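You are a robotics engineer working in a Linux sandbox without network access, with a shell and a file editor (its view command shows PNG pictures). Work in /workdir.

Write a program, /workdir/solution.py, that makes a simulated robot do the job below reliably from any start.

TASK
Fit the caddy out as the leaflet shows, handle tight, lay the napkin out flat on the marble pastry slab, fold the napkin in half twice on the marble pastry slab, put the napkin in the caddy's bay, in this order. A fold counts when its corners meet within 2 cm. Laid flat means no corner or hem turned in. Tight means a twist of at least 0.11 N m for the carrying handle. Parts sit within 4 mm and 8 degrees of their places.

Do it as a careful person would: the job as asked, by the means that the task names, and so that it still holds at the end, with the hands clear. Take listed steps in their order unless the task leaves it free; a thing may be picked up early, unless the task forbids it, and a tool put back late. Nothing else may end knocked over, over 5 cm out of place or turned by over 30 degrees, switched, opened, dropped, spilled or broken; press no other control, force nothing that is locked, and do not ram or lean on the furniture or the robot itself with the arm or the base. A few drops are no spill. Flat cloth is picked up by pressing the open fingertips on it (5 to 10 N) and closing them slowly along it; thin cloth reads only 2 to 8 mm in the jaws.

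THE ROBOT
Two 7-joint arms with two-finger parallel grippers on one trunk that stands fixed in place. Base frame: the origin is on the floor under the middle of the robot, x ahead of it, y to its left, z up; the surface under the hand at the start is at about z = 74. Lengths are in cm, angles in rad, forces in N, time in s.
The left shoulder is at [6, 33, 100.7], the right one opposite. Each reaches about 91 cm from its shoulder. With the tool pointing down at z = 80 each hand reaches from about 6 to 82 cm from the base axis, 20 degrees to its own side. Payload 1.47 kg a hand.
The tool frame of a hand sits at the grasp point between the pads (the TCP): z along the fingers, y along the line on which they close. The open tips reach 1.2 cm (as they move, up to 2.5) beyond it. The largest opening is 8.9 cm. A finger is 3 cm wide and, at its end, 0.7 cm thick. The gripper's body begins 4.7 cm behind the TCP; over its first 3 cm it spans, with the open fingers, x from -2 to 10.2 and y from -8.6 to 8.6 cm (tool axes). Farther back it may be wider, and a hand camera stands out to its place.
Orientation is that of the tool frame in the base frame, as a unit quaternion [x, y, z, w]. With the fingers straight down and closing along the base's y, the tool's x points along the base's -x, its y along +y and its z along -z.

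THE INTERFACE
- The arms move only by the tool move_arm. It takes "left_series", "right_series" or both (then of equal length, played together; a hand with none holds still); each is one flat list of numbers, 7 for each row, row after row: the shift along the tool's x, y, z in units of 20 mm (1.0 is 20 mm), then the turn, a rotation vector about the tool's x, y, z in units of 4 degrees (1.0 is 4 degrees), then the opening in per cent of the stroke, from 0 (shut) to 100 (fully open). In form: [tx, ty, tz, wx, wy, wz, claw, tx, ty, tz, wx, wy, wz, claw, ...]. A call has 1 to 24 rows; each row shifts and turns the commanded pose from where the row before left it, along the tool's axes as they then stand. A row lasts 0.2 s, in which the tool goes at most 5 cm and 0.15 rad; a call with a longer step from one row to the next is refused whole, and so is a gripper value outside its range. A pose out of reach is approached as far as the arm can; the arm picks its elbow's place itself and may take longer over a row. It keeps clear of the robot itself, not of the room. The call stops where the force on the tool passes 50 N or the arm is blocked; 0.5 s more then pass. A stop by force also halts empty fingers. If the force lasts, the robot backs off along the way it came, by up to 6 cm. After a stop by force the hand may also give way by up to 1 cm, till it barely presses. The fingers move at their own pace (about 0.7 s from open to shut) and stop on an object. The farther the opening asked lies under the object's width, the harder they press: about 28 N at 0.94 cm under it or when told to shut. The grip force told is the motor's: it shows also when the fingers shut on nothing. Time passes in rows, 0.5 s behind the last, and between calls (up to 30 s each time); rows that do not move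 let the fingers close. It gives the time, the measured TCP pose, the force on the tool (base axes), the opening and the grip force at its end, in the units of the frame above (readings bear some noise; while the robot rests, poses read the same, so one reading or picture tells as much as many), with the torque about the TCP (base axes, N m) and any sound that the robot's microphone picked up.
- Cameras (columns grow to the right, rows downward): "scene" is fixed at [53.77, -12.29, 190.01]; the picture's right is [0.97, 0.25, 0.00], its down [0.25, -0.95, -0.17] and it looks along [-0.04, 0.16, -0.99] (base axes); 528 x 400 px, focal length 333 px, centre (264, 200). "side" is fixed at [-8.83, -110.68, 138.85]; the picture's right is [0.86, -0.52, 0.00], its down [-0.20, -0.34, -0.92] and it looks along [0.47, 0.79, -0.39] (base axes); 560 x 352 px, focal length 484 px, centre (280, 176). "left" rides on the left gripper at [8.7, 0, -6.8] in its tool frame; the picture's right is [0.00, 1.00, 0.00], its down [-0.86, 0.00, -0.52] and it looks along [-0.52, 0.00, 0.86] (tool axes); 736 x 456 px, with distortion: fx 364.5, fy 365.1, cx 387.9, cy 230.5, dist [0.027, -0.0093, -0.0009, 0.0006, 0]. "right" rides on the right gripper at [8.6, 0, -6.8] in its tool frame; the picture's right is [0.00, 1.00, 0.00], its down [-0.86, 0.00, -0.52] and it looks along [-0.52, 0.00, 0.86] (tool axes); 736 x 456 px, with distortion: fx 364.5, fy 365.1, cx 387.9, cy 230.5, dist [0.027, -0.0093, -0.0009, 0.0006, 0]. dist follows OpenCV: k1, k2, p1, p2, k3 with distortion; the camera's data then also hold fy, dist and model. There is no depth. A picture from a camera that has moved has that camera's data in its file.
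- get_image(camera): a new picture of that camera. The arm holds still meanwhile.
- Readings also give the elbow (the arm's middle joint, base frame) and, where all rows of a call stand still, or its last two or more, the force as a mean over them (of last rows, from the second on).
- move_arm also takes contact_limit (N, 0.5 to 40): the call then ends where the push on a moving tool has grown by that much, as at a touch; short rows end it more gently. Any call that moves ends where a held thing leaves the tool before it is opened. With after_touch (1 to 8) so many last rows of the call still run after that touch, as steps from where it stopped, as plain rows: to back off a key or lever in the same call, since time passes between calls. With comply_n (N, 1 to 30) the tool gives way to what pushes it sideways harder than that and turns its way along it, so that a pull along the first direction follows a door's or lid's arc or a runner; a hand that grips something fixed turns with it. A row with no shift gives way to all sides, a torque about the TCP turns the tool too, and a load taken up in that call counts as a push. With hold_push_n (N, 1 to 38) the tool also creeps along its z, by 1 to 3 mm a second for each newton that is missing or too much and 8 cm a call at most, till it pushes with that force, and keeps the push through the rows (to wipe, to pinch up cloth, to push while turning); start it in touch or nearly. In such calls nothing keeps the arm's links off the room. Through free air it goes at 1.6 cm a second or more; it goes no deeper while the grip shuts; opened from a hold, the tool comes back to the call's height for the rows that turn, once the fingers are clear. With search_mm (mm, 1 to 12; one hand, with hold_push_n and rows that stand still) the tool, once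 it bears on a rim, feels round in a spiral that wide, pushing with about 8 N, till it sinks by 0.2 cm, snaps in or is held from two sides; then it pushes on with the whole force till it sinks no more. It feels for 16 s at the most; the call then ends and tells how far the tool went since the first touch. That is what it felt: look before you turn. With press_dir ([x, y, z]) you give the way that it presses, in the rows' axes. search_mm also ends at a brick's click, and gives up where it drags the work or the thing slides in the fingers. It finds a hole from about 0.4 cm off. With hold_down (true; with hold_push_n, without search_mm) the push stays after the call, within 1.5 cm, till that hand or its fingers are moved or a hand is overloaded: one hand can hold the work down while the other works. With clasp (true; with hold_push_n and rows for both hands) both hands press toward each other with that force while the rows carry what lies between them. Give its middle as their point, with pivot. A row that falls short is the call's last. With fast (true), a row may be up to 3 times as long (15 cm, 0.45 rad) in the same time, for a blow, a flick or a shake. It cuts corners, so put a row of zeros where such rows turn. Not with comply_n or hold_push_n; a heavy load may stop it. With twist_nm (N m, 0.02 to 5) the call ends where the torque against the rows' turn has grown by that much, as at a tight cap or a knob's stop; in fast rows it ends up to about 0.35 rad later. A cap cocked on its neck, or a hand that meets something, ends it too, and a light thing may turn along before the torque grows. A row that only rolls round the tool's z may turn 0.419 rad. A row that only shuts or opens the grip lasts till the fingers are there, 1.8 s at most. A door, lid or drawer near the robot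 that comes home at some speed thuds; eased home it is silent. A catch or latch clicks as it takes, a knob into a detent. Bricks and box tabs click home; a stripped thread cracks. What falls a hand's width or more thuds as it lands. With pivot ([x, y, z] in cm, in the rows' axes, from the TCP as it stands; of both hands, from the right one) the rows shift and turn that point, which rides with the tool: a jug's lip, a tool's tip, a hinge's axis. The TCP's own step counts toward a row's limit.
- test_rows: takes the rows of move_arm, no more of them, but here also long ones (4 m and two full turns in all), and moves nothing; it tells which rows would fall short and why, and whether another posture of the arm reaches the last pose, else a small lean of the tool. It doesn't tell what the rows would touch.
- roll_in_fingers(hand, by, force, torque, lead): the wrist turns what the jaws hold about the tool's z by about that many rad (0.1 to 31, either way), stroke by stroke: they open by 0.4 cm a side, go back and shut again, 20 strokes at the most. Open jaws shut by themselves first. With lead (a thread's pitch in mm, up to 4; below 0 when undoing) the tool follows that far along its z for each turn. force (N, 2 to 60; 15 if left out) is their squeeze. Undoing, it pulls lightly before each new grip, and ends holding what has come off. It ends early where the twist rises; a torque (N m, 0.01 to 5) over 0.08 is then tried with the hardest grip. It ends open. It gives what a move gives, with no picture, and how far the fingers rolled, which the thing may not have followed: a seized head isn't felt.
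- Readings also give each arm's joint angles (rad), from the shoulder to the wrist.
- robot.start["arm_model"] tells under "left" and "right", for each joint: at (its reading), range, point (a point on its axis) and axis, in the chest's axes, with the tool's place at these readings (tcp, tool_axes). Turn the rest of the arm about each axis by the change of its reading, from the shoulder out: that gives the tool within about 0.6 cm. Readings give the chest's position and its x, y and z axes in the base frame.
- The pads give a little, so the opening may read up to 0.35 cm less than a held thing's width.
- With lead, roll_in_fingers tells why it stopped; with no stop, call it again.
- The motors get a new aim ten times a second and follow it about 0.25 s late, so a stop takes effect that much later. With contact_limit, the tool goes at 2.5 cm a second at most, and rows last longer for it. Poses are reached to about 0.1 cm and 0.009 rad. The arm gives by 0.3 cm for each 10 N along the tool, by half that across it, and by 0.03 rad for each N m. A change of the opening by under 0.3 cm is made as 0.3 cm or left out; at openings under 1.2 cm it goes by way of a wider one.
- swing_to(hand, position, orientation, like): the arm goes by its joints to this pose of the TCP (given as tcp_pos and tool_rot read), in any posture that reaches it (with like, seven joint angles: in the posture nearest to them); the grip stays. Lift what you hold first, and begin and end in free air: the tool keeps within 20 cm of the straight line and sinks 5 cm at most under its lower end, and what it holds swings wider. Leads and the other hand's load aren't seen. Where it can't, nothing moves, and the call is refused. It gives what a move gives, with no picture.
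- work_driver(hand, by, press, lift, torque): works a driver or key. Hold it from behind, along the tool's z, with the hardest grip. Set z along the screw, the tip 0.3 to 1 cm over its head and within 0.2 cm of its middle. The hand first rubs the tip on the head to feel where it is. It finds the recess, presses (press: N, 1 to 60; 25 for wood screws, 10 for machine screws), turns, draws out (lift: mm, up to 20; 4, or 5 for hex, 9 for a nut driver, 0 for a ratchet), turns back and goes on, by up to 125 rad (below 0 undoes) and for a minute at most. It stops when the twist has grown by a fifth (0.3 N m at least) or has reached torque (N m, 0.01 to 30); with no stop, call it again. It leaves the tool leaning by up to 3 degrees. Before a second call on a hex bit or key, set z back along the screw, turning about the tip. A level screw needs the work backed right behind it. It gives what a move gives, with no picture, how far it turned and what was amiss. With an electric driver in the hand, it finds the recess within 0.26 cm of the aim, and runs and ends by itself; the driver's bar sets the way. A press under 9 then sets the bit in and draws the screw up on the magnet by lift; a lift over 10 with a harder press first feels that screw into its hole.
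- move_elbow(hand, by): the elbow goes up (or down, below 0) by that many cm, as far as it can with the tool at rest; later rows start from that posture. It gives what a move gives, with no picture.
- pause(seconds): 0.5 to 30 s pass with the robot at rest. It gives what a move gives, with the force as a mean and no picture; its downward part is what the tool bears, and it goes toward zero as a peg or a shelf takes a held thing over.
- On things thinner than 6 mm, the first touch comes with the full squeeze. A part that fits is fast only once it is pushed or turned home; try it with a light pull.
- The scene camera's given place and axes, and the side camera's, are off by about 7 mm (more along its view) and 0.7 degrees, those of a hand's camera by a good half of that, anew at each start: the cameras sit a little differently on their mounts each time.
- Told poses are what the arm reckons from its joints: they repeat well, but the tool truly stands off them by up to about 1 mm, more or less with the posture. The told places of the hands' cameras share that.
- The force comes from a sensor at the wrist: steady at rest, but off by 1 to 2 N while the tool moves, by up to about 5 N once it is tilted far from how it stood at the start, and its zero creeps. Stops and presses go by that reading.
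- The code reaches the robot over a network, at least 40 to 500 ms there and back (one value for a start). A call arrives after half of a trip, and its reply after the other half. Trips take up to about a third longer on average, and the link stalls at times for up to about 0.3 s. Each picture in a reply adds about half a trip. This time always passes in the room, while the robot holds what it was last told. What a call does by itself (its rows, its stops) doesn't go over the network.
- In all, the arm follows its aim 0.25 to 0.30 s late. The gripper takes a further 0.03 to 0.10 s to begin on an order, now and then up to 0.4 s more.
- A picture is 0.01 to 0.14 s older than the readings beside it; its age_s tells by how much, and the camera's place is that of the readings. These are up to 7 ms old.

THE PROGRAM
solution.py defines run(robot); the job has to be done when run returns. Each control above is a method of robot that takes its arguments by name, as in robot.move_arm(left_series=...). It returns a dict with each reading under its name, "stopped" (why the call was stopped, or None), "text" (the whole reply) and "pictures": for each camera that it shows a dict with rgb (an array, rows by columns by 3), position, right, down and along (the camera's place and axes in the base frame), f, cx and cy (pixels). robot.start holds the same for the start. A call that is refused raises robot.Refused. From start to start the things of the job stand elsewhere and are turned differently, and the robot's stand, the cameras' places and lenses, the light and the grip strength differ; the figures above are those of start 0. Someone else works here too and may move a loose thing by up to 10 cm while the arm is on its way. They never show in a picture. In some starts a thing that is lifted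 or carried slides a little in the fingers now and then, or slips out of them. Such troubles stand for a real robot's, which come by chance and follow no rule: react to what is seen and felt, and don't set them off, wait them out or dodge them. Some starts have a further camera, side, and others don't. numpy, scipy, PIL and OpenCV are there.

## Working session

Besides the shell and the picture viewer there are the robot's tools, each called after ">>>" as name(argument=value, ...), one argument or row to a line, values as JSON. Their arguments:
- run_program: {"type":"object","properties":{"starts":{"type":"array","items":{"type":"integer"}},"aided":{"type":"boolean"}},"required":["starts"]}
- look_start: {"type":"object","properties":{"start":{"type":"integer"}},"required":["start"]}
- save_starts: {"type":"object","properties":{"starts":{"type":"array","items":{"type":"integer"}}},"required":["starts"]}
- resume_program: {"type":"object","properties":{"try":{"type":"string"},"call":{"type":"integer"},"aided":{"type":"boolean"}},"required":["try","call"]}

Start 0 reads:
time_s: 0.0
left_tcp_pos: [38.5, 25.71, 108.29]
left_tool_rot: [0.001, 1.0, 0.002, 0.0]
left_ft_force: [0.0, 0.0, 0.0]
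left_wrist_torque: [0.0, 0.0, 0.0]
left_gripper_width: 8.88
left_grip_force: 0.1
left_joint angles: [1.253, -0.719, -0.695, 2.145, -0.438, 1.588, -2.457]
left_elbow: [4.1, 49.51, 125.4]
right_tcp_pos: [37.78, -10.36, 107.49]
right_tool_rot: [-0.003, 1.0, 0.0, 0.002]
right_ft_force: [0.0, 0.0, 0.0]
right_wrist_torque: [0.0, 0.0, 0.0]
right_gripper_width: 8.88
right_grip_force: 0.1
right_joint angles: [0.888, -0.312, -0.225, 2.04, -0.072, 1.403, -2.461]
right_elbow: [4.3, -36.89, 130.2]
chest position: [0.01, 0.0, 100.7]
chest axes: [[1.0, 0.0004, 0.0], [-0.0004, 1.0, 0.0], [0.0, 0.0, 1.0]]
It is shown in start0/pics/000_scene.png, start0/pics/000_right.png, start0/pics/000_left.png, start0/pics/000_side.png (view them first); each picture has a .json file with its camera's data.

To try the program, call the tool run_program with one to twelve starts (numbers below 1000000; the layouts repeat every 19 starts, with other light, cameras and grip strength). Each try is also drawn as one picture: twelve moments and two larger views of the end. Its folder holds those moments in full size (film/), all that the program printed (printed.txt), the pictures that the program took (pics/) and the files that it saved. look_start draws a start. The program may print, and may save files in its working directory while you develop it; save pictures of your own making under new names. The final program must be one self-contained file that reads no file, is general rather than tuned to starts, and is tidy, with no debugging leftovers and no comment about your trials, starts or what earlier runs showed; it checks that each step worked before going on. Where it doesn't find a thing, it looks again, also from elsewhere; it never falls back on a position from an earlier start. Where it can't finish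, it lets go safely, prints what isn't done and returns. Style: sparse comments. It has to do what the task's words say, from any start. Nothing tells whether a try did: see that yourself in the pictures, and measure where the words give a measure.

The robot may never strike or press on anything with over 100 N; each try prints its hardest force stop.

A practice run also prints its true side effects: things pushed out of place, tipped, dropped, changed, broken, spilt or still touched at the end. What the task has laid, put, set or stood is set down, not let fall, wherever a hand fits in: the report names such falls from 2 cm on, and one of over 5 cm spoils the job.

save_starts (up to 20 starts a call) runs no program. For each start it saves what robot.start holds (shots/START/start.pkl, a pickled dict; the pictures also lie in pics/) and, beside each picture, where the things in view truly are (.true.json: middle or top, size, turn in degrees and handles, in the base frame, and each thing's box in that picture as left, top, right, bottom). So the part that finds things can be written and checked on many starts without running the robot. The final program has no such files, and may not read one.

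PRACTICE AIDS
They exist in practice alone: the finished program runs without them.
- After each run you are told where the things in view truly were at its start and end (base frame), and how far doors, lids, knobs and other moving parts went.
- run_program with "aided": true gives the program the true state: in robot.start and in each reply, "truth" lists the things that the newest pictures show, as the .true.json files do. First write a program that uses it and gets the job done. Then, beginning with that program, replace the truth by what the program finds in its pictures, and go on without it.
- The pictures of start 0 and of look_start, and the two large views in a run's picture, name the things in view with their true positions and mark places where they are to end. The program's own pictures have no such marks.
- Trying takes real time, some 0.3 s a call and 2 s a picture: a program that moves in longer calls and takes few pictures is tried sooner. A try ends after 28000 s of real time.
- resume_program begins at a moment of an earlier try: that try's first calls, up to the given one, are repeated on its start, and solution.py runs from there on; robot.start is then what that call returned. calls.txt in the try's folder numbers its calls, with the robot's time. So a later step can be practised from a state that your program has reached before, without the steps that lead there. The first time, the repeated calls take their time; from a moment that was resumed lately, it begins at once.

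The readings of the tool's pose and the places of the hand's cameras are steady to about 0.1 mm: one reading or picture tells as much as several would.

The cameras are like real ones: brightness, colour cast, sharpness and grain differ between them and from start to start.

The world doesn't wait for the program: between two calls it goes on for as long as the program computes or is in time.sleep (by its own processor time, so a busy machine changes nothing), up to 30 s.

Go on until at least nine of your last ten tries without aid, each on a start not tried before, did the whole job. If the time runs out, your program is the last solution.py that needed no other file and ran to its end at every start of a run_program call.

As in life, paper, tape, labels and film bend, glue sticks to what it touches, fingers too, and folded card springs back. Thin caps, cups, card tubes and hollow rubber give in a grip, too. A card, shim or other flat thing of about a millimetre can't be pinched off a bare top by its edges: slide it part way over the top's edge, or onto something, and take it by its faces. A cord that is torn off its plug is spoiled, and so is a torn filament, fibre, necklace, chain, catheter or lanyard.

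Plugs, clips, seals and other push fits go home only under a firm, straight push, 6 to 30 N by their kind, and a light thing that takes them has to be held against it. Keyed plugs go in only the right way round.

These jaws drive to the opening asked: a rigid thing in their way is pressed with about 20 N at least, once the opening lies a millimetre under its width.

```bash
cd /workdir; ls -laR . | head -60; nproc; free -g; python3 -c "import sys, numpy, scipy, cv2, PIL; print(sys.version, numpy.__version__, scipy.__version__, cv2.__version__)"
```

```text
.:
total 16
drwxr-xr-x  4 agent agent 4096 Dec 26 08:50 .
drwxr-xr-x 22 root  root  4096 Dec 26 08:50 ..
drwxr-xr-x  2 agent agent 4096 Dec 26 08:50 pics
drwxr-xr-x  3 agent agent 4096 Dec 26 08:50 start0

./pics:
total 8
drwxr-xr-x 2 agent agent 4096 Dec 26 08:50 .
drwxr-xr-x 4 agent agent 4096 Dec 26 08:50 ..

./start0:
total 12
drwxr-xr-x 3 agent agent 4096 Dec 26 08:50 .
drwxr-xr-x 4 agent agent 4096 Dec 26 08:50 ..
drwxr-xr-x 2 agent agent 4096 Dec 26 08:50 pics

./start0/pics:
total 1588
drwxr-xr-x 2 agent agent   4096 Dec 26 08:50 .
drwxr-xr-x 3 agent agent   4096 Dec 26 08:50 ..
-rw-r--r-- 1 agent agent    270 Jan  1  1970 000_left.json
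-rw-r--r-- 1 agent agent 446928 Jan  1  1970 000_left.png
-rw-r--r-- 1 agent agent    271 Jan  1  1970 000_right.json
-rw-r--r-- 1 agent agent 474509 Jan  1  1970 000_right.png
-rw-r--r-- 1 agent agent    196 Jan  1  1970 000_scene.json
-rw-r--r-- 1 agent agent 357422 Jan  1  1970 000_scene.png
-rw-r--r-- 1 agent agent    196 Jan  1  1970 000_side.json
-rw-r--r-- 1 agent agent 312846 Jan  1  1970 000_side.png
2
               total        used        free      shared  buff/cache   available
Mem:               3           0           3           0           0           3
Swap:              0           0           0
3.13.15 (main, Aug  5 2026, 12:25:43) [GCC 15.3.0] 2.3.5 1.16.1 4.12.0
```

View /workdir/start0/pics/000_scene.png

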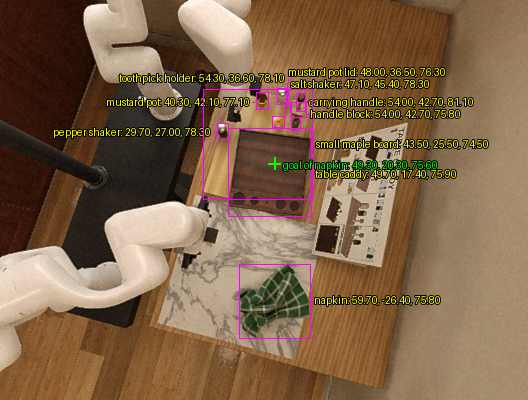

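View /workdir/start0/pics/000_right.png

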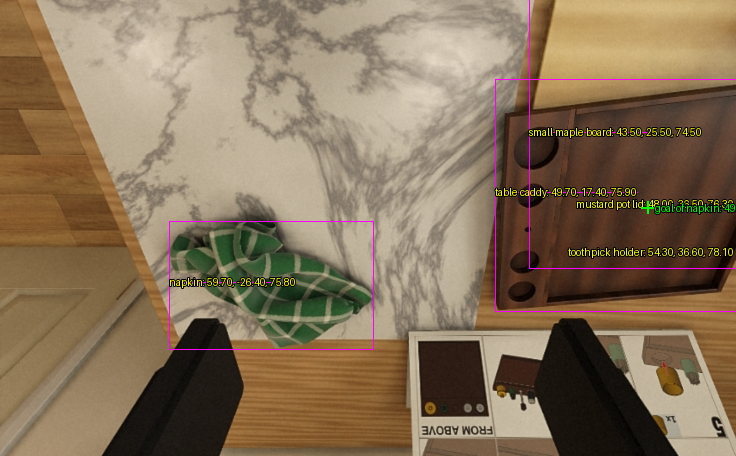

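View /workdir/start0/pics/000_left.png

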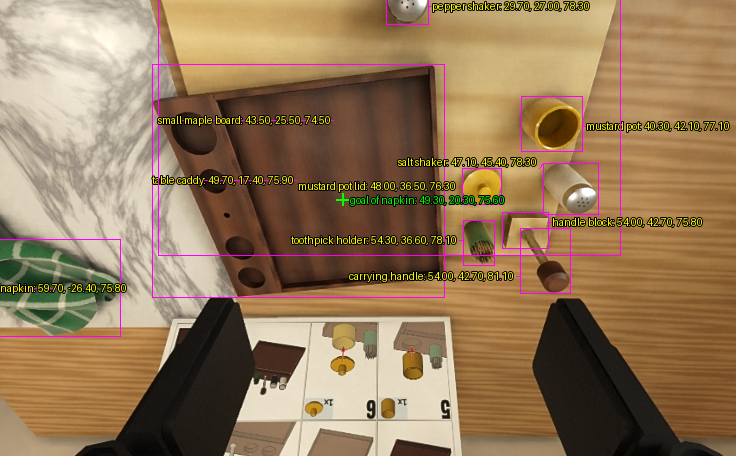

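View /workdir/start0/pics/000_side.png

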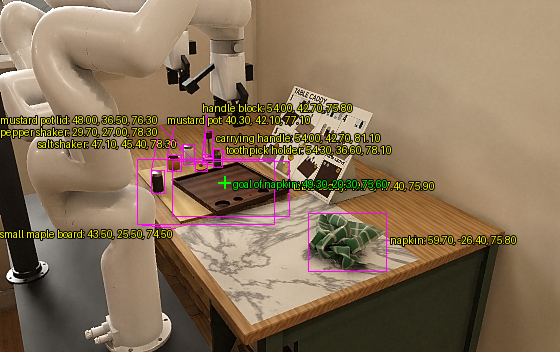

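>>> save_starts(
  starts=[0,1,2,3,4,5,6,7,8,9,10,11,12,13,14,15,16,17,18],
)

```text
shots/0: start.pkl, pics/000_scene.true.json, pics/000_right.true.json, pics/000_left.true.json, pics/000_side.true.json
shots/1: start.pkl, pics/000_scene.true.json, pics/000_right.true.json, pics/000_left.true.json, pics/000_side.true.json
shots/2: start.pkl, pics/000_scene.true.json, pics/000_right.true.json, pics/000_left.true.json, pics/000_side.true.json
shots/3: start.pkl, pics/000_scene.true.json, pics/000_right.true.json, pics/000_left.true.json, pics/000_side.true.json
shots/4: start.pkl, pics/000_scene.true.json, pics/000_right.true.json, pics/000_left.true.json, pics/000_side.true.json
shots/5: start.pkl, pics/000_scene.true.json, pics/000_right.true.json, pics/000_left.true.json, pics/000_side.true.json
shots/6: start.pkl, pics/000_scene.true.json, pics/000_right.true.json, pics/000_left.true.json, pics/000_side.true.json
shots/7: start.pkl, pics/000_scene.true.json, pics/000_right.true.json, pics/000_left.true.json, pics/000_side.true.json
shots/8: start.pkl, pics/000_scene.true.json, pics/000_right.true.json, pics/000_left.true.json, pics/000_side.true.json
shots/9: start.pkl, pics/000_scene.true.json, pics/000_right.true.json, pics/000_left.true.json, pics/000_side.true.json
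shots/10: start.pkl, pics/000_scene.true.json, pics/000_right.true.json, pics/000_left.true.json, pics/000_side.true.json
shots/11: start.pkl, pics/000_scene.true.json, pics/000_right.true.json, pics/000_left.true.json, pics/000_side.true.json
shots/12: start.pkl, pics/000_scene.true.json, pics/000_right.true.json, pics/000_left.true.json, pics/000_side.true.json
shots/13: start.pkl, pics/000_scene.true.json, pics/000_right.true.json, pics/000_left.true.json, pics/000_side.true.json
shots/14: start.pkl, pics/000_scene.true.json, pics/000_right.true.json, pics/000_left.true.json, pics/000_side.true.json
shots/15: start.pkl, pics/000_scene.true.json, pics/000_right.true.json, pics/000_left.true.json, pics/000_side.true.json
shots/16: start.pkl, pics/000_scene.true.json, pics/000_right.true.json, pics/000_left.true.json, pics/000_side.true.json
shots/17: start.pkl, pics/000_scene.true.json, pics/000_right.true.json, pics/000_left.true.json, pics/000_side.true.json
shots/18: start.pkl, pics/000_scene.true.json, pics/000_right.true.json, pics/000_left.true.json, pics/000_side.true.json
```

```bash
cd /workdir; cat start0/pics/*.json; ls -R shots | head -40
```

```text
{"position": [29.77, 25.72, 115.03], "right": [0.0004, 1.0, 0.0025], "down": [0.8552, -0.0016, 0.5183], "along": [0.5183, 0.002, -0.8552], "f": 364.5, "cx": 387.9, "cy": 230.5, "fy": 365.1, "dist": [0.027, -0.0093, -0.0009, 0.0006, 0], "model": "radial", "age_s": 0.021}{"position": [29.16, -10.39, 114.17], "right": [-0.0054, 1.0, -0.0007], "down": [0.854, 0.005, 0.5202], "along": [0.5202, 0.0022, -0.8541], "f": 364.5, "cx": 387.9, "cy": 230.5, "fy": 365.1, "dist": [0.027, -0.0093, -0.0009, 0.0006, 0], "model": "radial", "age_s": 0.035}{"position": [53.77, -12.29, 190.01], "right": [0.9679, 0.2513, 0.0], "down":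 [0.2477, -0.9541, -0.1686], "along": [-0.0424, 0.1632, -0.9857], "f": 332.8, "cx": 264.0, "cy": 200.0, "age_s": 0.019}{"position": [-8.83, -110.68, 138.85], "right": [0.8562, -0.5166, 0.0], "down": [-0.2033, -0.337, -0.9193], "along": [0.4749, 0.7871, -0.3936], "f": 483.6, "cx": 280.0, "cy": 176.0, "age_s": 0.03}shots:
0
1
10
11
12
13
14
15
16
17
18
2
3
4
5
6
7
8
9

shots/0:
pics
start.pkl

shots/0/pics:
000_left.json
000_left.png
000_left.true.json
000_right.json
000_right.png
000_right.true.json
000_scene.json
000_scene.png
000_scene.true.json
000_side.json
000_side.png
000_side.true.json

shots/1:
```

```bash
cd /workdir; cat shots/0/pics/000_scene.true.json; echo; python3 -c "
import pickle
s=pickle.load(open('shots/0/start.pkl','rb'))
for k,v in s.items():
    if k=='pictures':
        for c,p in v.items(): print(c,{a:(b.shape if a=='rgb' else b) for a,b in p.items()})
    else: print(k,':',v)
"
```

```text
{"time_s": 0.0, "things": [{"name": "table caddy", "centre": [49.7, 17.4, 75.9], "size": [26.0, 28.4, 1.8], "yaw": -173.0, "tilt": 0, "foot_top_z": [75.0, 76.8], "box": [228, 128, 311, 216]}, {"name": "salt shaker", "centre": [47.1, 45.4, 78.3], "size": [3.4, 3.4, 6.6], "yaw": 26.0, "tilt": 0, "foot_top_z": [75.0, 81.6], "box": [277, 88, 287, 104]}, {"name": "pepper shaker", "centre": [29.7, 27.0, 78.3], "size": [3.4, 3.4, 6.6], "yaw": -6.0, "tilt": 0, "foot_top_z": [75.0, 81.6], "box": [217, 123, 228, 138]}, {"name": "toothpick holder", "centre": [54.3, 36.6, 78.1], "size": [2.8, 2.8, 6.2], "yaw": -55.0, "tilt": 0, "foot_top_z": [75.0, 81.2], "box": [291, 117, 300, 130]}, {"name": "mustard pot", "centre": [40.3, 42.1, 77.1], "size": [4.4, 4.4, 4.2], "yaw": 21.0, "tilt": 0, "foot_top_z": [75.0, 79.2], "box": [256, 92, 268, 109]}, {"name": "mustard pot lid", "centre":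 [48.0, 36.5, 76.3], "size": [4.4, 4.4, 2.7], "yaw": -90.0, "tilt": 0, "foot_top_z": [75.0, 77.7], "box": [272, 116, 284, 127]}, {"name": "carrying handle", "centre": [54.0, 42.7, 81.1], "size": [2.6, 2.6, 10.6], "yaw": -90.0, "tilt": 0, "foot_top_z": [75.8, 86.4], "box": [296, 93, 305, 111]}, {"name": "napkin", "centre": [59.7, -26.4, 75.8], "corners": [[50.3, -26.6, 77.3], [59.6, -38.3, 74.7], [74.9, -27.7, 74.1], [63.6, -12.3, 74.1]], "top_z": 80.5, "own_corners": [[60.0, -35.2, 74.1], [51.9, -27.5, 74.2], [65.6, -15.0, 74.1], [74.9, -27.7, 74.1]], "lies_open": 0.31, "box": [239, 264, 310, 338]}, {"name": "marble pastry slab", "top": [49.5, -19.5, 74.0], "size": [45.0, 47.0], "yaw": 90.0}, {"name": "caddy's bay", "top": [49.3, 20.3, 75.6], "size": [24.4, 21.0], "yaw": -173.0}, {"name": "small maple board", "centre": [43.5, 25.5, 74.5], "size": [42.0, 30.0, 1.0], "yaw": -90.0, "tilt": 0, "foot_top_z": [74.0, 75.0], "box": [203, 89, 312, 199]}, {"name": "handle block", "centre": [54.0, 42.7, 75.8], "size": [4.4, 4.4, 1.6], "yaw": -90.0, "tilt": 0, "foot_top_z": [75.0, 76.6], "box": [291, 102, 306, 117]}]}
stopped : None
text : time_s: 0.0
left_tcp_pos: [38.5, 25.71, 108.29]
left_tool_rot: [0.001, 1.0, 0.002, 0.0]
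left_ft_force: [0.0, 0.0, 0.0]
left_wrist_torque: [0.0, 0.0, 0.0]
left_gripper_width: 8.88
left_grip_force: 0.1
left_joint angles: [1.253, -0.719, -0.695, 2.145, -0.438, 1.588, -2.457]
left_elbow: [4.1, 49.51, 125.4]
right_tcp_pos: [37.78, -10.36, 107.49]
right_tool_rot: [-0.003, 1.0, 0.0, 0.002]
right_ft_force: [0.0, 0.0, 0.0]
right_wrist_torque: [0.0, 0.0, 0.0]
right_gripper_width: 8.88
right_grip_force: 0.1
right_joint angles: [0.888, -0.312, -0.225, 2.04, -0.072, 1.403, -2.461]
right_elbow: [4.3, -36.89, 130.2]
chest position: [0.01, 0.0, 100.7]
chest axes: [[1.0, 0.0004, 0.0], [-0.0004, 1.0, 0.0], [0.0, 0.0, 1.0]]
time_s : 0.0
left_tcp_pos : [38.5, 25.71, 108.29]
left_tool_rot : [0.001, 1.0, 0.002, 0.0]
left_ft_force : [0.0, 0.0, 0.0]
left_wrist_torque : [0.0, 0.0, 0.0]
left_gripper_width : 8.88
left_grip_force : 0.1
left_joint angles : [1.253, -0.719, -0.695, 2.145, -0.438, 1.588, -2.457]
left_elbow : [4.1, 49.51, 125.4]
right_tcp_pos : [37.78, -10.36, 107.49]
right_tool_rot : [-0.003, 1.0, 0.0, 0.002]
right_ft_force : [0.0, 0.0, 0.0]
right_wrist_torque : [0.0, 0.0, 0.0]
right_gripper_width : 8.88
right_grip_force : 0.1
right_joint angles : [0.888, -0.312, -0.225, 2.04, -0.072, 1.403, -2.461]
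right_elbow : [4.3, -36.89, 130.2]
chest position : [0.01, 0.0, 100.7]
chest axes : [[1.0, 0.0004, 0.0], [-0.0004, 1.0, 0.0], [0.0, 0.0, 1.0]]
scene {'position': array([ 53.77, -12.29, 190.01]), 'right': array([0.9679, 0.2513, 0.    ]), 'down': array([ 0.2477, -0.9541, -0.1686]), 'along': array([-0.0424,  0.1632, -0.9857]), 'f': 332.8, 'cx': 264.0, 'cy': 200.0, 'age_s': 0.019, 'rgb': (400, 528, 3)}
right {'position': array([ 29.16, -10.39, 114.17]), 'right': array([-5.4e-03,  1.0e+00, -7.0e-04]), 'down': array([0.854 , 0.005 , 0.5202]), 'along': array([ 0.5202,  0.0022, -0.8541]), 'f': 364.5, 'cx': 387.9, 'cy': 230.5, 'fy': 365.1, 'dist': array([ 0.027 , -0.0093, -0.0009,  0.0006,  0.    ]), 'model': 'radial', 'age_s': 0.035, 'rgb': (456, 736, 3)}
left {'position': array([ 29.77,  25.72, 115.03]), 'right': array([4.0e-04, 1.0e+00, 2.5e-03]), 'down': array([ 0.8552, -0.0016,  0.5183]), 'along': array([ 0.5183,  0.002 , -0.8552]), 'f': 364.5, 'cx': 387.9, 'cy': 230.5, 'fy': 365.1, 'dist': array([ 0.027 , -0.0093, -0.0009,  0.0006,  0.    ]), 'model': 'radial', 'age_s': 0.021, 'rgb': (456, 736, 3)}
side {'position': array([  -8.83, -110.68,  138.85]), 'right': array([ 0.8562, -0.5166,  0.    ]), 'down': array([-0.2033, -0.337 , -0.9193]), 'along': array([ 0.4749,  0.7871, -0.3936]), 'f': 483.6, 'cx': 280.0, 'cy': 176.0, 'age_s': 0.03, 'rgb': (352, 560, 3)}
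arm_model : {'left': {'at': [1.25332, -0.7182, -0.69516, 2.14484, -0.4379, 1.5879, -2.45777], 'range': [[-3.05433, 3.05433], [-2.02458, 2.05949], [-3.05433, 3.05433], [-0.05236, 3.15905], [-3.05433, 3.05433], [-1.65806, 3.10669], [-3.05433, 3.05433]], 'point': [[6.0, 33.0, 0.0], [6.0, 33.0, 0.0], [-0.02, 51.32, 22.06], [4.12, 49.48, 24.71], [32.62, 30.41, 32.27], [32.62, 30.41, 32.27], [38.51, 25.63, 22.56]], 'axis': [[0.0, 0.0, -1.0], [0.95, 0.3122, 0.0], [0.2055, -0.6252, -0.753], [0.5789, 0.698, -0.4215], [-0.7742, 0.6328, -0.0155], [0.6328, 0.7743, 0.0028], [-0.0006, -0.0031, 1.0]], 'slides': [False, False, False, False, False, False, False], 'tcp': [38.52, 25.68, 7.58], 'tool_axes': [[-1.0, 0.0014, -0.0006], [0.0014, 1.0, 0.0031], [0.0006, 0.0031, -1.0]]}, 'right': {'at': [0.88837, -0.31189, -0.22585, 2.04081, -0.07173, 1.40324, -2.46091], 'range': [[-3.05433, 3.05433], [-2.02458, 2.05949], [-3.05433, 3.05433], [-0.05236, 3.15905], [-3.05433, 3.05433], [-1.65806, 3.10669], [-3.05433, 3.05433]], 'point': [[6.0, -33.0, 0.0], [6.0, -33.0, 0.0], [0.33, -39.98, 27.89], [4.32, -36.94, 29.46], [31.81, -15.19, 31.45], [31.81, -15.19, 31.45], [37.73, -10.38, 21.76]], 'axis': [[0.0, 0.0, 1.0], [-0.7761, 0.6306, 0.0], [-0.1935, -0.2381, 0.9518], [-0.622, 0.78, 0.0687], [0.7641, 0.6238, -0.1645], [-0.6326, 0.7745, -0.0019], [0.0029, -0.0001, -1.0]], 'slides': [False, False, False, False, False, False, False], 'tcp': [37.77, -10.38, 6.78], 'tool_axes': [[-1.0, -0.0042, -0.0029], [-0.0042, 1.0, -0.0001], [0.0029, -0.0001, -1.0]]}}
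```

```bash
cd /workdir; mkdir -p v; cat > mont.py <<'E'
import sys,cv2,numpy as np
def mont(ims,cols,out,labels=None,scale=1):
    h=max(i.shape[0] for i in ims); w=max(i.shape[1] for i in ims)
    rows=(len(ims)+cols-1)//cols
    M=np.zeros((rows*h,cols*w,3),np.uint8)
    for k,i in enumerate(ims):
        if i.ndim==2: i=cv2.cvtColor(i,cv2.COLOR_GRAY2BGR)
        r,c=divmod(k,cols); M[r*h:r*h+i.shape[0],c*w:c*w+i.shape[1]]=i
        if labels: cv2.putText(M,str(labels[k]),(c*w+4,r*h+18),0,0.6,(0,255,255),2)
    if scale!=1: M=cv2.resize(M,None,fx=scale,fy=scale,interpolation=cv2.INTER_AREA if scale<1 else cv2.INTER_CUBIC)
    cv2.imwrite(out,M)
if __name__=='__main__':
    out=sys.argv[1]; cols=int(sys.argv[2]); sc=float(sys.argv[3]); fs=sys.argv[4:]
    mont([cv2.imread(f) for f in fs],cols,out,[f.split('/')[-1][:-4] if len(fs)>1 else '' for f in fs],sc)
E
python3 -c "
from mont import *
mont([cv2.imread(f'shots/{i}/pics/000_scene.png') for i in range(9)],3,'v/a.png',list(range(9)))
mont([cv2.imread(f'shots/{i}/pics/000_scene.png') for i in range(9,19)],4,'v/b.png',list(range(9,19)))
"
```

```text
(no output)
```

View /workdir/v/a.png

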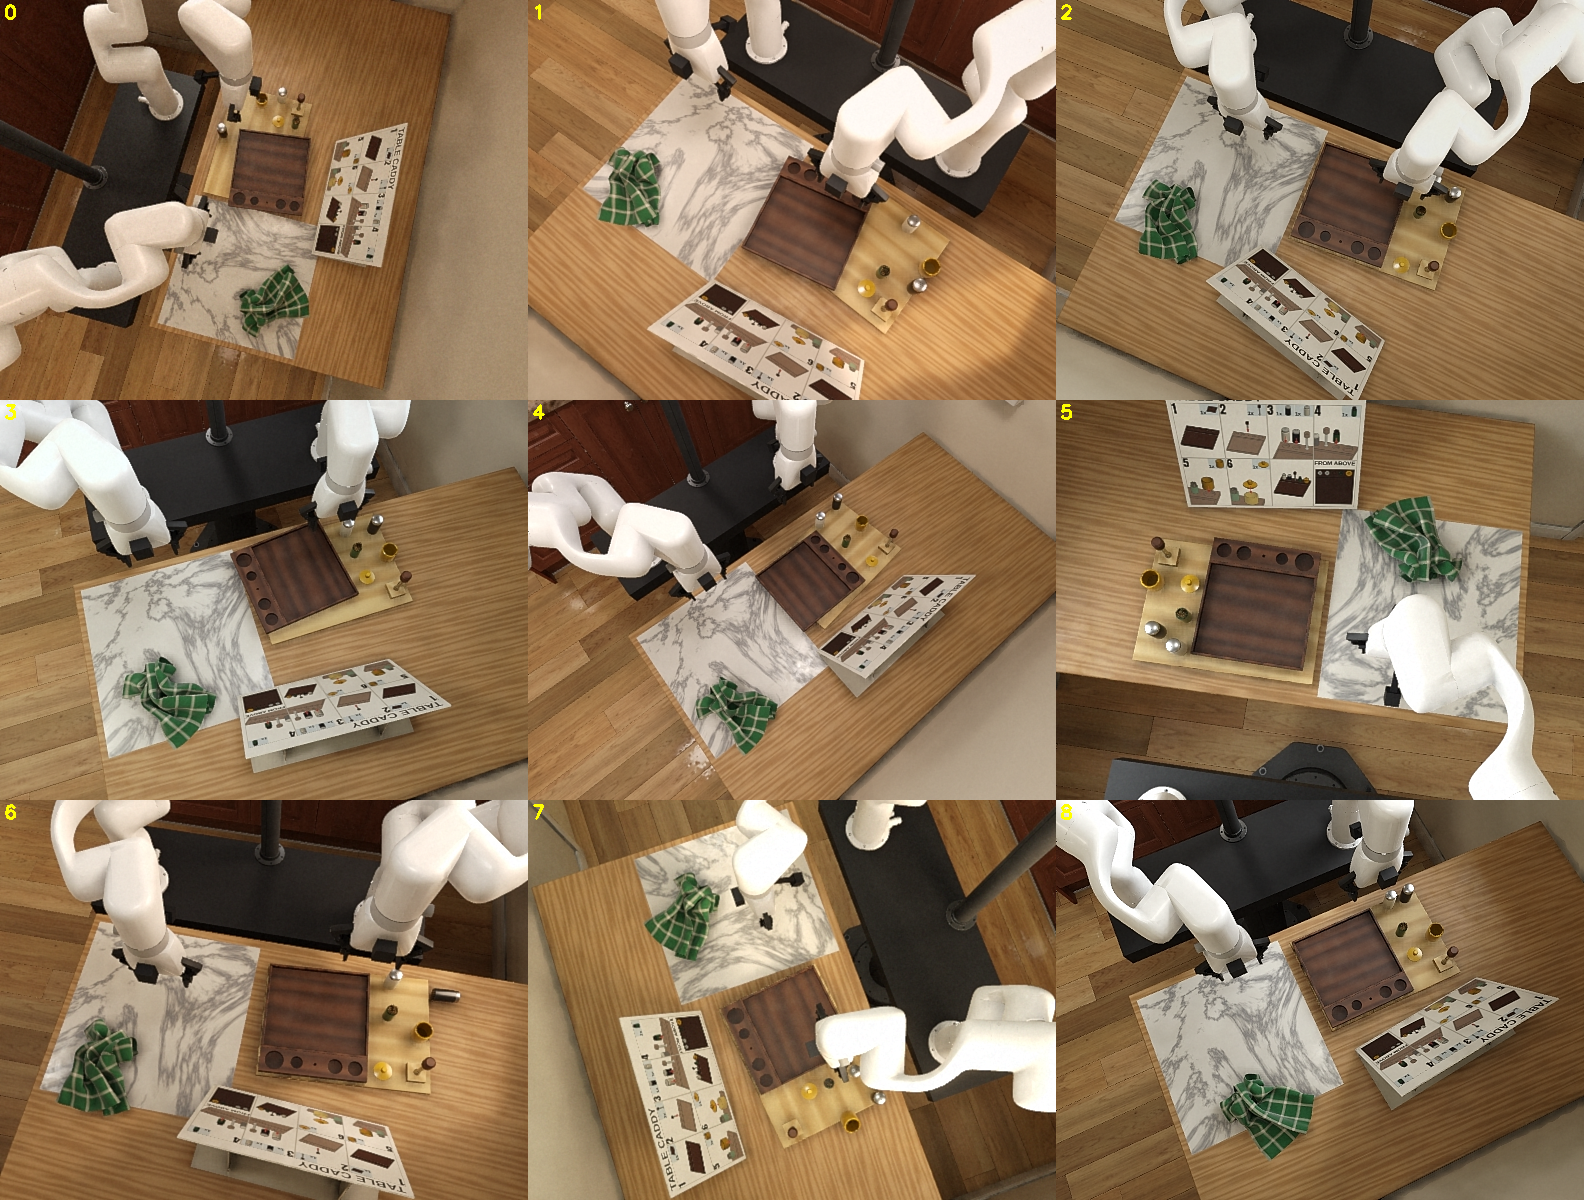

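View /workdir/v/b.png

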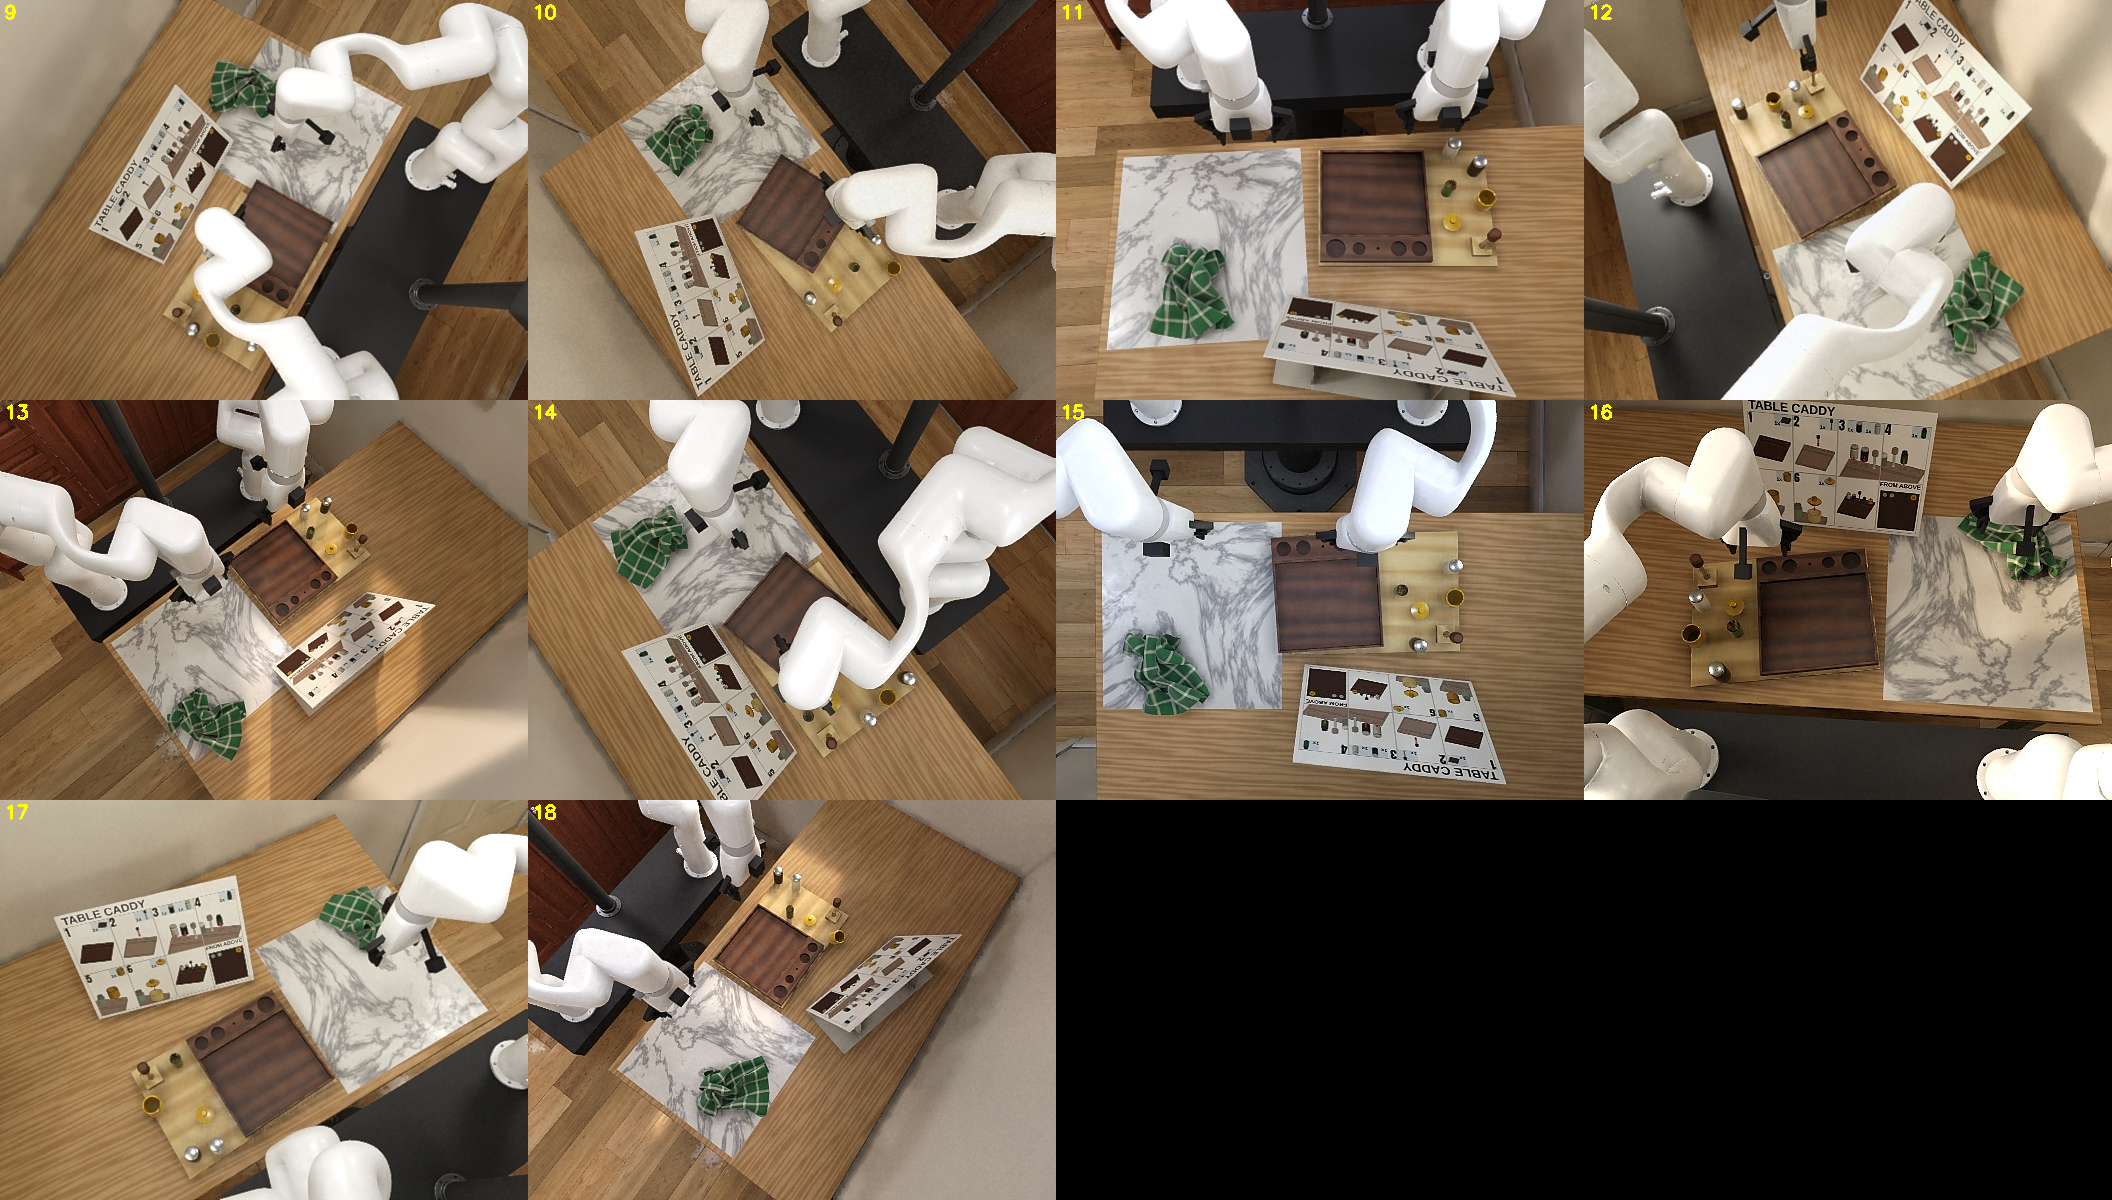

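```bash
cd /workdir; python3 -c "
import json,pickle,numpy as np
for i in range(19):
    t=json.load(open(f'shots/{i}/pics/000_scene.true.json'))['things']
    s=pickle.load(open(f'shots/{i}/start.pkl','rb'))
    print('---',i,s['left_tcp_pos'],s['right_tcp_pos'],s['chest position'],s['pictures']['scene']['position'],s['pictures']['scene']['f'],s['pictures']['scene']['rgb'].shape)
    for o in t:
        if o['name']=='napkin': print('  napkin',o['centre'],o['lies_open'],o['top_z'])
        else: print('  ',o['name'],o.get('centre',o.get('top')),o.get('size'),o.get('yaw'))
" | head -150
```

```text
--- 0 [38.5, 25.71, 108.29] [37.78, -10.36, 107.49] [0.01, 0.0, 100.7] [ 53.77 -12.29 190.01] 332.8 (400, 528, 3)
   table caddy [49.7, 17.4, 75.9] [26.0, 28.4, 1.8] -173.0
   salt shaker [47.1, 45.4, 78.3] [3.4, 3.4, 6.6] 26.0
   pepper shaker [29.7, 27.0, 78.3] [3.4, 3.4, 6.6] -6.0
   toothpick holder [54.3, 36.6, 78.1] [2.8, 2.8, 6.2] -55.0
   mustard pot [40.3, 42.1, 77.1] [4.4, 4.4, 4.2] 21.0
   mustard pot lid [48.0, 36.5, 76.3] [4.4, 4.4, 2.7] -90.0
   carrying handle [54.0, 42.7, 81.1] [2.6, 2.6, 10.6] -90.0
  napkin [59.7, -26.4, 75.8] 0.31 80.5
   marble pastry slab [49.5, -19.5, 74.0] [45.0, 47.0] 90.0
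   caddy's bay [49.3, 20.3, 75.6] [24.4, 21.0] -173.0
   small maple board [43.5, 25.5, 74.5] [42.0, 30.0, 1.0] -90.0
   handle block [54.0, 42.7, 75.8] [4.4, 4.4, 1.6] -90.0
--- 1 [43.71, 15.28, 104.17] [41.58, -20.41, 108.13] [-0.02, 0.02, 100.7] [ 75.15  24.95 184.24] 432.1 (400, 528, 3)
   table caddy [45.3, 9.7, 75.9] [26.0, 28.4, 1.8] 100.0
   salt shaker [32.1, 31.8, 78.3] [3.4, 3.4, 6.6] -94.0
   pepper shaker [45.2, 40.8, 78.3] [3.4, 3.4, 6.6] -84.0
   toothpick holder [46.7, 32.3, 78.1] [2.8, 2.8, 6.2] -175.0
   mustard pot [39.0, 41.3, 77.1] [4.4, 4.4, 4.2] 57.0
   mustard pot lid [52.0, 31.1, 76.3] [4.4, 4.4, 2.7] -105.0
   carrying handle [54.0, 37.1, 81.1] [2.6, 2.6, 10.6] -94.0
  napkin [63.1, -35.7, 76.1] 0.26 80.8
   marble pastry slab [49.5, -24.5, 74.0] [45.0, 47.0] 90.0
   caddy's bay [48.1, 10.2, 75.6] [24.4, 21.0] 100.0
   small maple board [42.4, 20.6, 74.5] [42.0, 30.0, 1.0] -94.0
   handle block [54.0, 37.1, 75.8] [4.4, 4.4, 1.6] -94.0
   caddy leaflet [78.8, 20.1, 87.3] [42.0, 19.3, 26.5] -83.0
--- 2 [37.51, 27.15, 107.51] [37.97, -9.71, 108.01] [-0.0, -0.02, 100.71] [ 72.03  22.25 222.69] 549.5 (400, 528, 3)
   table caddy [38.6, 17.5, 75.9] [26.0, 28.4, 1.8] -87.0
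   salt shaker [24.8, 35.7, 78.3] [3.4, 3.4, 6.6] 18.0
   pepper shaker [26.4, 41.9, 78.3] [3.4, 3.4, 6.6] -87.0
   toothpick holder [34.2, 35.3, 78.1] [2.8, 2.8, 6.2] -87.0
   mustard pot [36.2, 44.1, 77.1] [4.4, 4.4, 4.2] 36.0
   mustard pot lid [49.3, 35.9, 76.3] [4.4, 4.4, 2.7] -53.0
   carrying handle [47.9, 42.6, 81.1] [2.6, 2.6, 10.6] -87.0
  napkin [60.8, -27.5, 75.7] 0.26 80.2
   marble pastry slab [44.5, -19.5, 74.0] [45.0, 47.0] 90.0
   caddy's bay [35.7, 17.3, 75.6] [24.4, 21.0] -87.0
   small maple board [38.2, 25.0, 74.5] [42.0, 30.0, 1.0] -87.0
   handle block [47.9, 42.6, 75.8] [4.4, 4.4, 1.6] -87.0
   caddy leaflet [73.3, 16.3, 87.3] [42.0, 19.3, 26.5] -105.0
--- 3 [43.52, 15.64, 100.99] [44.6, -25.14, 109.33] [-0.01, -0.0, 100.7] [ 87.12 -14.16 184.87] 416.5 (400, 528, 3)
   table caddy [44.6, 7.5, 75.9] [26.0, 28.4, 1.8] -173.0
   salt shaker [35.9, 26.7, 78.3] [3.4, 3.4, 6.6] -89.0
   pepper shaker [37.4, 34.9, 78.3] [3.4, 3.4, 6.6] -154.0
   toothpick holder [43.4, 26.8, 78.1] [2.8, 2.8, 6.2] -89.0
   mustard pot [46.6, 35.6, 77.1] [4.4, 4.4, 4.2] -142.0
   mustard pot lid [51.4, 27.4, 76.3] [4.4, 4.4, 2.7] -89.0
   carrying handle [57.3, 33.7, 81.1] [2.6, 2.6, 10.6] -89.0
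  napkin [66.4, -34.7, 75.9] 0.26 80.0
   marble pastry slab [54.5, -29.5, 74.0] [45.0, 47.0] 90.0
   caddy's bay [44.2, 10.4, 75.6] [24.4, 21.0] -173.0
   small maple board [47.1, 16.4, 74.5] [42.0, 30.0, 1.0] -89.0
   handle block [57.3, 33.7, 75.8] [4.4, 4.4, 1.6] -89.0
--- 4 [37.76, 10.43, 107.16] [43.43, -23.94, 102.3] [0.01, -0.0, 100.7] [ 82.49 -27.51 184.01] 331.9 (400, 528, 3)
   table caddy [51.3, 6.5, 75.9] [26.0, 28.4, 1.8] 1.0
   salt shaker [36.4, 23.4, 78.3] [3.4, 3.4, 6.6] 92.0
   pepper shaker [34.2, 33.6, 78.3] [3.4, 3.4, 6.6] 35.0
   toothpick holder [48.7, 25.4, 78.1] [2.8, 2.8, 6.2] 178.0
   mustard pot [46.4, 34.9, 77.1] [4.4, 4.4, 4.2] -83.0
   mustard pot lid [59.8, 28.1, 76.3] [4.4, 4.4, 2.7] 64.0
   carrying handle [58.9, 36.2, 81.1] [2.6, 2.6, 10.6] -83.0
  napkin [68.9, -39.2, 75.9] 0.27 80.8
   marble pastry slab [54.5, -29.5, 74.0] [45.0, 47.0] 90.0
   caddy's bay [51.4, 3.6, 75.6] [24.4, 21.0] 1.0
   small maple board [50.6, 17.8, 74.5] [42.0, 30.0, 1.0] -83.0
--- 5 [31.96, 63.56, 105.19] [45.37, -9.11, 100.55] [-0.0, 0.0, 100.71] [ 31.72   3.14 192.88] 520.3 (400, 528, 3)
   table caddy [55.6, 19.9, 75.9] [26.0, 28.4, 1.8] -91.0
   salt shaker [42.5, 36.0, 78.3] [3.4, 3.4, 6.6] -90.0
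   pepper shaker [45.7, 41.5, 78.3] [3.4, 3.4, 6.6] 80.0
   toothpick holder [50.0, 36.0, 78.1] [2.8, 2.8, 6.2] -90.0
   mustard pot [57.2, 44.9, 77.1] [4.4, 4.4, 4.2] -38.0
   mustard pot lid [58.0, 36.5, 76.3] [4.4, 4.4, 2.7] -90.0
   carrying handle [64.0, 42.7, 81.1] [2.6, 2.6, 10.6] -90.0
  napkin [74.3, -15.8, 75.9] 0.3 80.2
   marble pastry slab [59.5, -19.5, 74.0] [45.0, 47.0] 90.0
   caddy's bay [52.7, 19.9, 75.6] [24.4, 21.0] -91.0
   small maple board [53.5, 25.5, 74.5] [42.0, 30.0, 1.0] -90.0
--- 6 [37.74, 26.79, 110.36] [44.63, -12.29, 100.98] [-0.01, -0.0, 100.71] [ 79.67  12.97 187.32] 466.8 (400, 528, 3)
   table caddy [39.5, 20.5, 75.9] [26.0, 28.4, 1.8] -86.0
   salt shaker [25.7, 38.1, 78.3] [3.4, 3.4, 6.6] 51.0
   pepper shaker [26.6, 52.4, 75.7] [3.4, 3.4, 6.6] -176.0
   toothpick holder [34.7, 38.2, 78.1] [2.8, 2.8, 6.2] -86.0
   mustard pot [38.2, 46.3, 77.1] [4.4, 4.4, 4.2] -132.0
   mustard pot lid [49.2, 38.1, 76.3] [4.4, 4.4, 2.7] 11.0
   carrying handle [48.2, 45.9, 81.1] [2.6, 2.6, 10.6] -86.0
  napkin [59.1, -28.3, 75.9] 0.26 80.4
   marble pastry slab [44.5, -19.5, 74.0] [45.0, 47.0] 90.0
   caddy's bay [36.6, 20.3, 75.6] [24.4, 21.0] -86.0
   small maple board [39.0, 28.0, 74.5] [42.0, 30.0, 1.0] -86.0
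   handle block [48.2, 45.9, 75.8] [4.4, 4.4, 1.6] -86.0
   caddy leaflet [70.1, 19.2, 87.3] [42.0, 19.3, 26.5] -93.0
--- 7 [40.17, 23.01, 105.69] [44.15, -13.87, 100.34] [-0.01, 0.0, 100.71] [ 49.6   25.61 225.83] 549.5 (400, 528, 3)
   table caddy [47.2, 14.4, 75.9] [26.0, 28.4, 1.8] -84.0
   salt shaker [34.3, 31.0, 78.3] [3.4, 3.4, 6.6] -84.0
   pepper shaker [30.7, 39.8, 78.3] [3.4, 3.4, 6.6] -6.0
   toothpick holder [41.7, 31.9, 78.1] [2.8, 2.8, 6.2] -84.0
   mustard pot [39.7, 43.3, 76.8] [4.4, 4.4, 4.2] -59.0
   mustard pot lid [47.3, 32.2, 76.3] [4.4, 4.4, 2.7] 81.0
   carrying handle [54.9, 40.1, 81.1] [2.6, 2.6, 10.6] -84.0
  napkin [62.0, -26.4, 75.8] 0.28 80.0
   marble pastry slab [49.5, -24.5, 74.0] [45.0, 47.0] 90.0
   caddy's bay [44.4, 14.1, 75.6] [24.4, 21.0] -84.0
   small maple board [46.4, 21.8, 74.5] [42.0, 30.0, 1.0] -84.0
   handle block [54.9, 40.1, 75.8] [4.4, 4.4, 1.6] -84.0
   caddy leaflet [78.4, 22.2, 87.3] [42.0, 19.3, 26.5] -91.0
--- 8 [41.32, 20.87, 105.75] [44.12, -14.06, 100.12] [0.01, -0.0, 100.69] [ 79.09  -8.53 187.63] 401.6 (400, 528, 3)
   table caddy [48.4, 14.5, 75.9] [26.0, 28.4, 1.8] -90.0
   salt shaker [34.9, 33.4, 78.3] [3.4, 3.4, 6.6] 70.0
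   pepper shaker [35.2, 39.0, 78.3] [3.4, 3.4, 6.6] -15.0
   toothpick holder [44.8, 32.5, 78.1] [2.8, 2.8, 6.2] -90.0
   mustard pot [49.6, 41.0, 77.1] [4.4, 4.4, 4.2] 70.0
   mustard pot lid [52.8, 33.1, 76.3] [4.4, 4.4, 2.7] -90.0
   carrying handle [58.8, 39.3, 81.1] [2.6, 2.6, 10.6] -90.0
  napkin [73.9, -25.0, 75.8] 0.31 80.4
   marble pastry slab [54.5, -24.5, 74.0] [45.0, 47.0] 90.0
   caddy's bay [45.5, 14.5, 75.6] [24.4, 21.0] -90.0
   small maple board [48.4, 22.0, 74.5] [42.0, 30.0, 1.0] -90.0
   handle block [58.8, 39.3, 75.8] [4.4, 4.4, 1.6] -90.0
   caddy leaflet [78.2, 26.8, 87.3] [42.0, 19.3, 26.5] -84.0
--- 9 [43.12, 16.8, 106.97] [43.97, -14.36, 104.89] [0.01, 0.01, 100.68] [ 29.82  21.38 224.37] 516.8 (400, 528, 3)
   table caddy [35.1, 9.3, 75.9] [26.0, 28.4, 1.8] 0.0
   salt shaker [25.7, 36.2, 78.3] [3.4, 3.4, 6.6] -76.0
   pepper shaker [42.1, 40.8, 78.3] [3.4, 3.4, 6.6] 6.0
   toothpick holder [34.5, 30.5, 78.1] [2.8, 2.8, 6.2] 94.0
   mustard pot [35.6, 40.7, 77.1] [4.4, 4.4, 4.2] -106.0
   mustard pot lid [45.7, 31.7, 76.3] [4.4, 4.4, 2.7] 170.0
   carrying handle [47.3, 38.5, 81.1] [2.6, 2.6, 10.6] -92.0
  napkin [63.8, -27.5, 76.0] 0.27 80.8
   marble pastry slab [44.5, -24.5, 74.0] [45.0, 47.0] 90.0
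   caddy's bay [35.2, 6.4, 75.6] [24.4, 21.0] 0.0
   small maple board [36.3, 21.6, 74.5] [42.0, 30.0, 1.0] -92.0
   caddy leaflet [69.4, 9.3, 87.3] [42.0, 19.3, 26.5] -88.0
   handle block [47.3, 38.5, 75.8] [4.4, 4.4, 1.6] -92.0
--- 10 [37.46, 11.43, 108.84] [40.59, -22.15, 105.12] [0.03, 0.01, 100.7] [ 49.88   9.91 193.65] 377.0 (400, 528, 3)
   table caddy [44.9, 5.1, 75.9] [26.0, 28.4, 1.8] 20.0
   salt shaker [31.3, 25.6, 78.3] [3.4, 3.4, 6.6] -162.0
   pepper shaker [57.3, 27.7, 78.3] [3.4, 3.4, 6.6] -134.0
   toothpick holder [41.1, 28.5, 78.1] [2.8, 2.8, 6.2] -86.0
   mustard pot [32.0, 35.7, 77.1] [4.4, 4.4, 4.2] 109.0
   mustard pot lid [49.0, 29.6, 76.3] [4.4, 4.4, 2.7] -86.0
   carrying handle [54.6, 36.3, 81.1] [2.6, 2.6, 10.6] -86.0
  napkin [57.7, -35.4, 76.2] 0.27 81.0
   marble pastry slab [49.5, -29.5, 74.0] [45.0, 47.0] 90.0
   caddy's bay [45.9, 2.3, 75.6] [24.4, 21.0] 20.0
   small maple board [45.4, 18.3, 74.5] [42.0, 30.0, 1.0] -86.0
   handle block [54.6, 36.3, 75.8] [4.4, 4.4, 1.6] -86.0
--- 11 [41.96, 19.57, 102.31] [43.33, -16.34, 104.5] [0.01, 0.0, 100.68] [ 88.37  -5.53 185.94] 487.1 (400, 528, 3)
   table caddy [48.3, 10.1, 75.9] [26.0, 28.4, 1.8] -94.0
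   salt shaker [35.5, 30.5, 78.3] [3.4, 3.4, 6.6] -22.0
```

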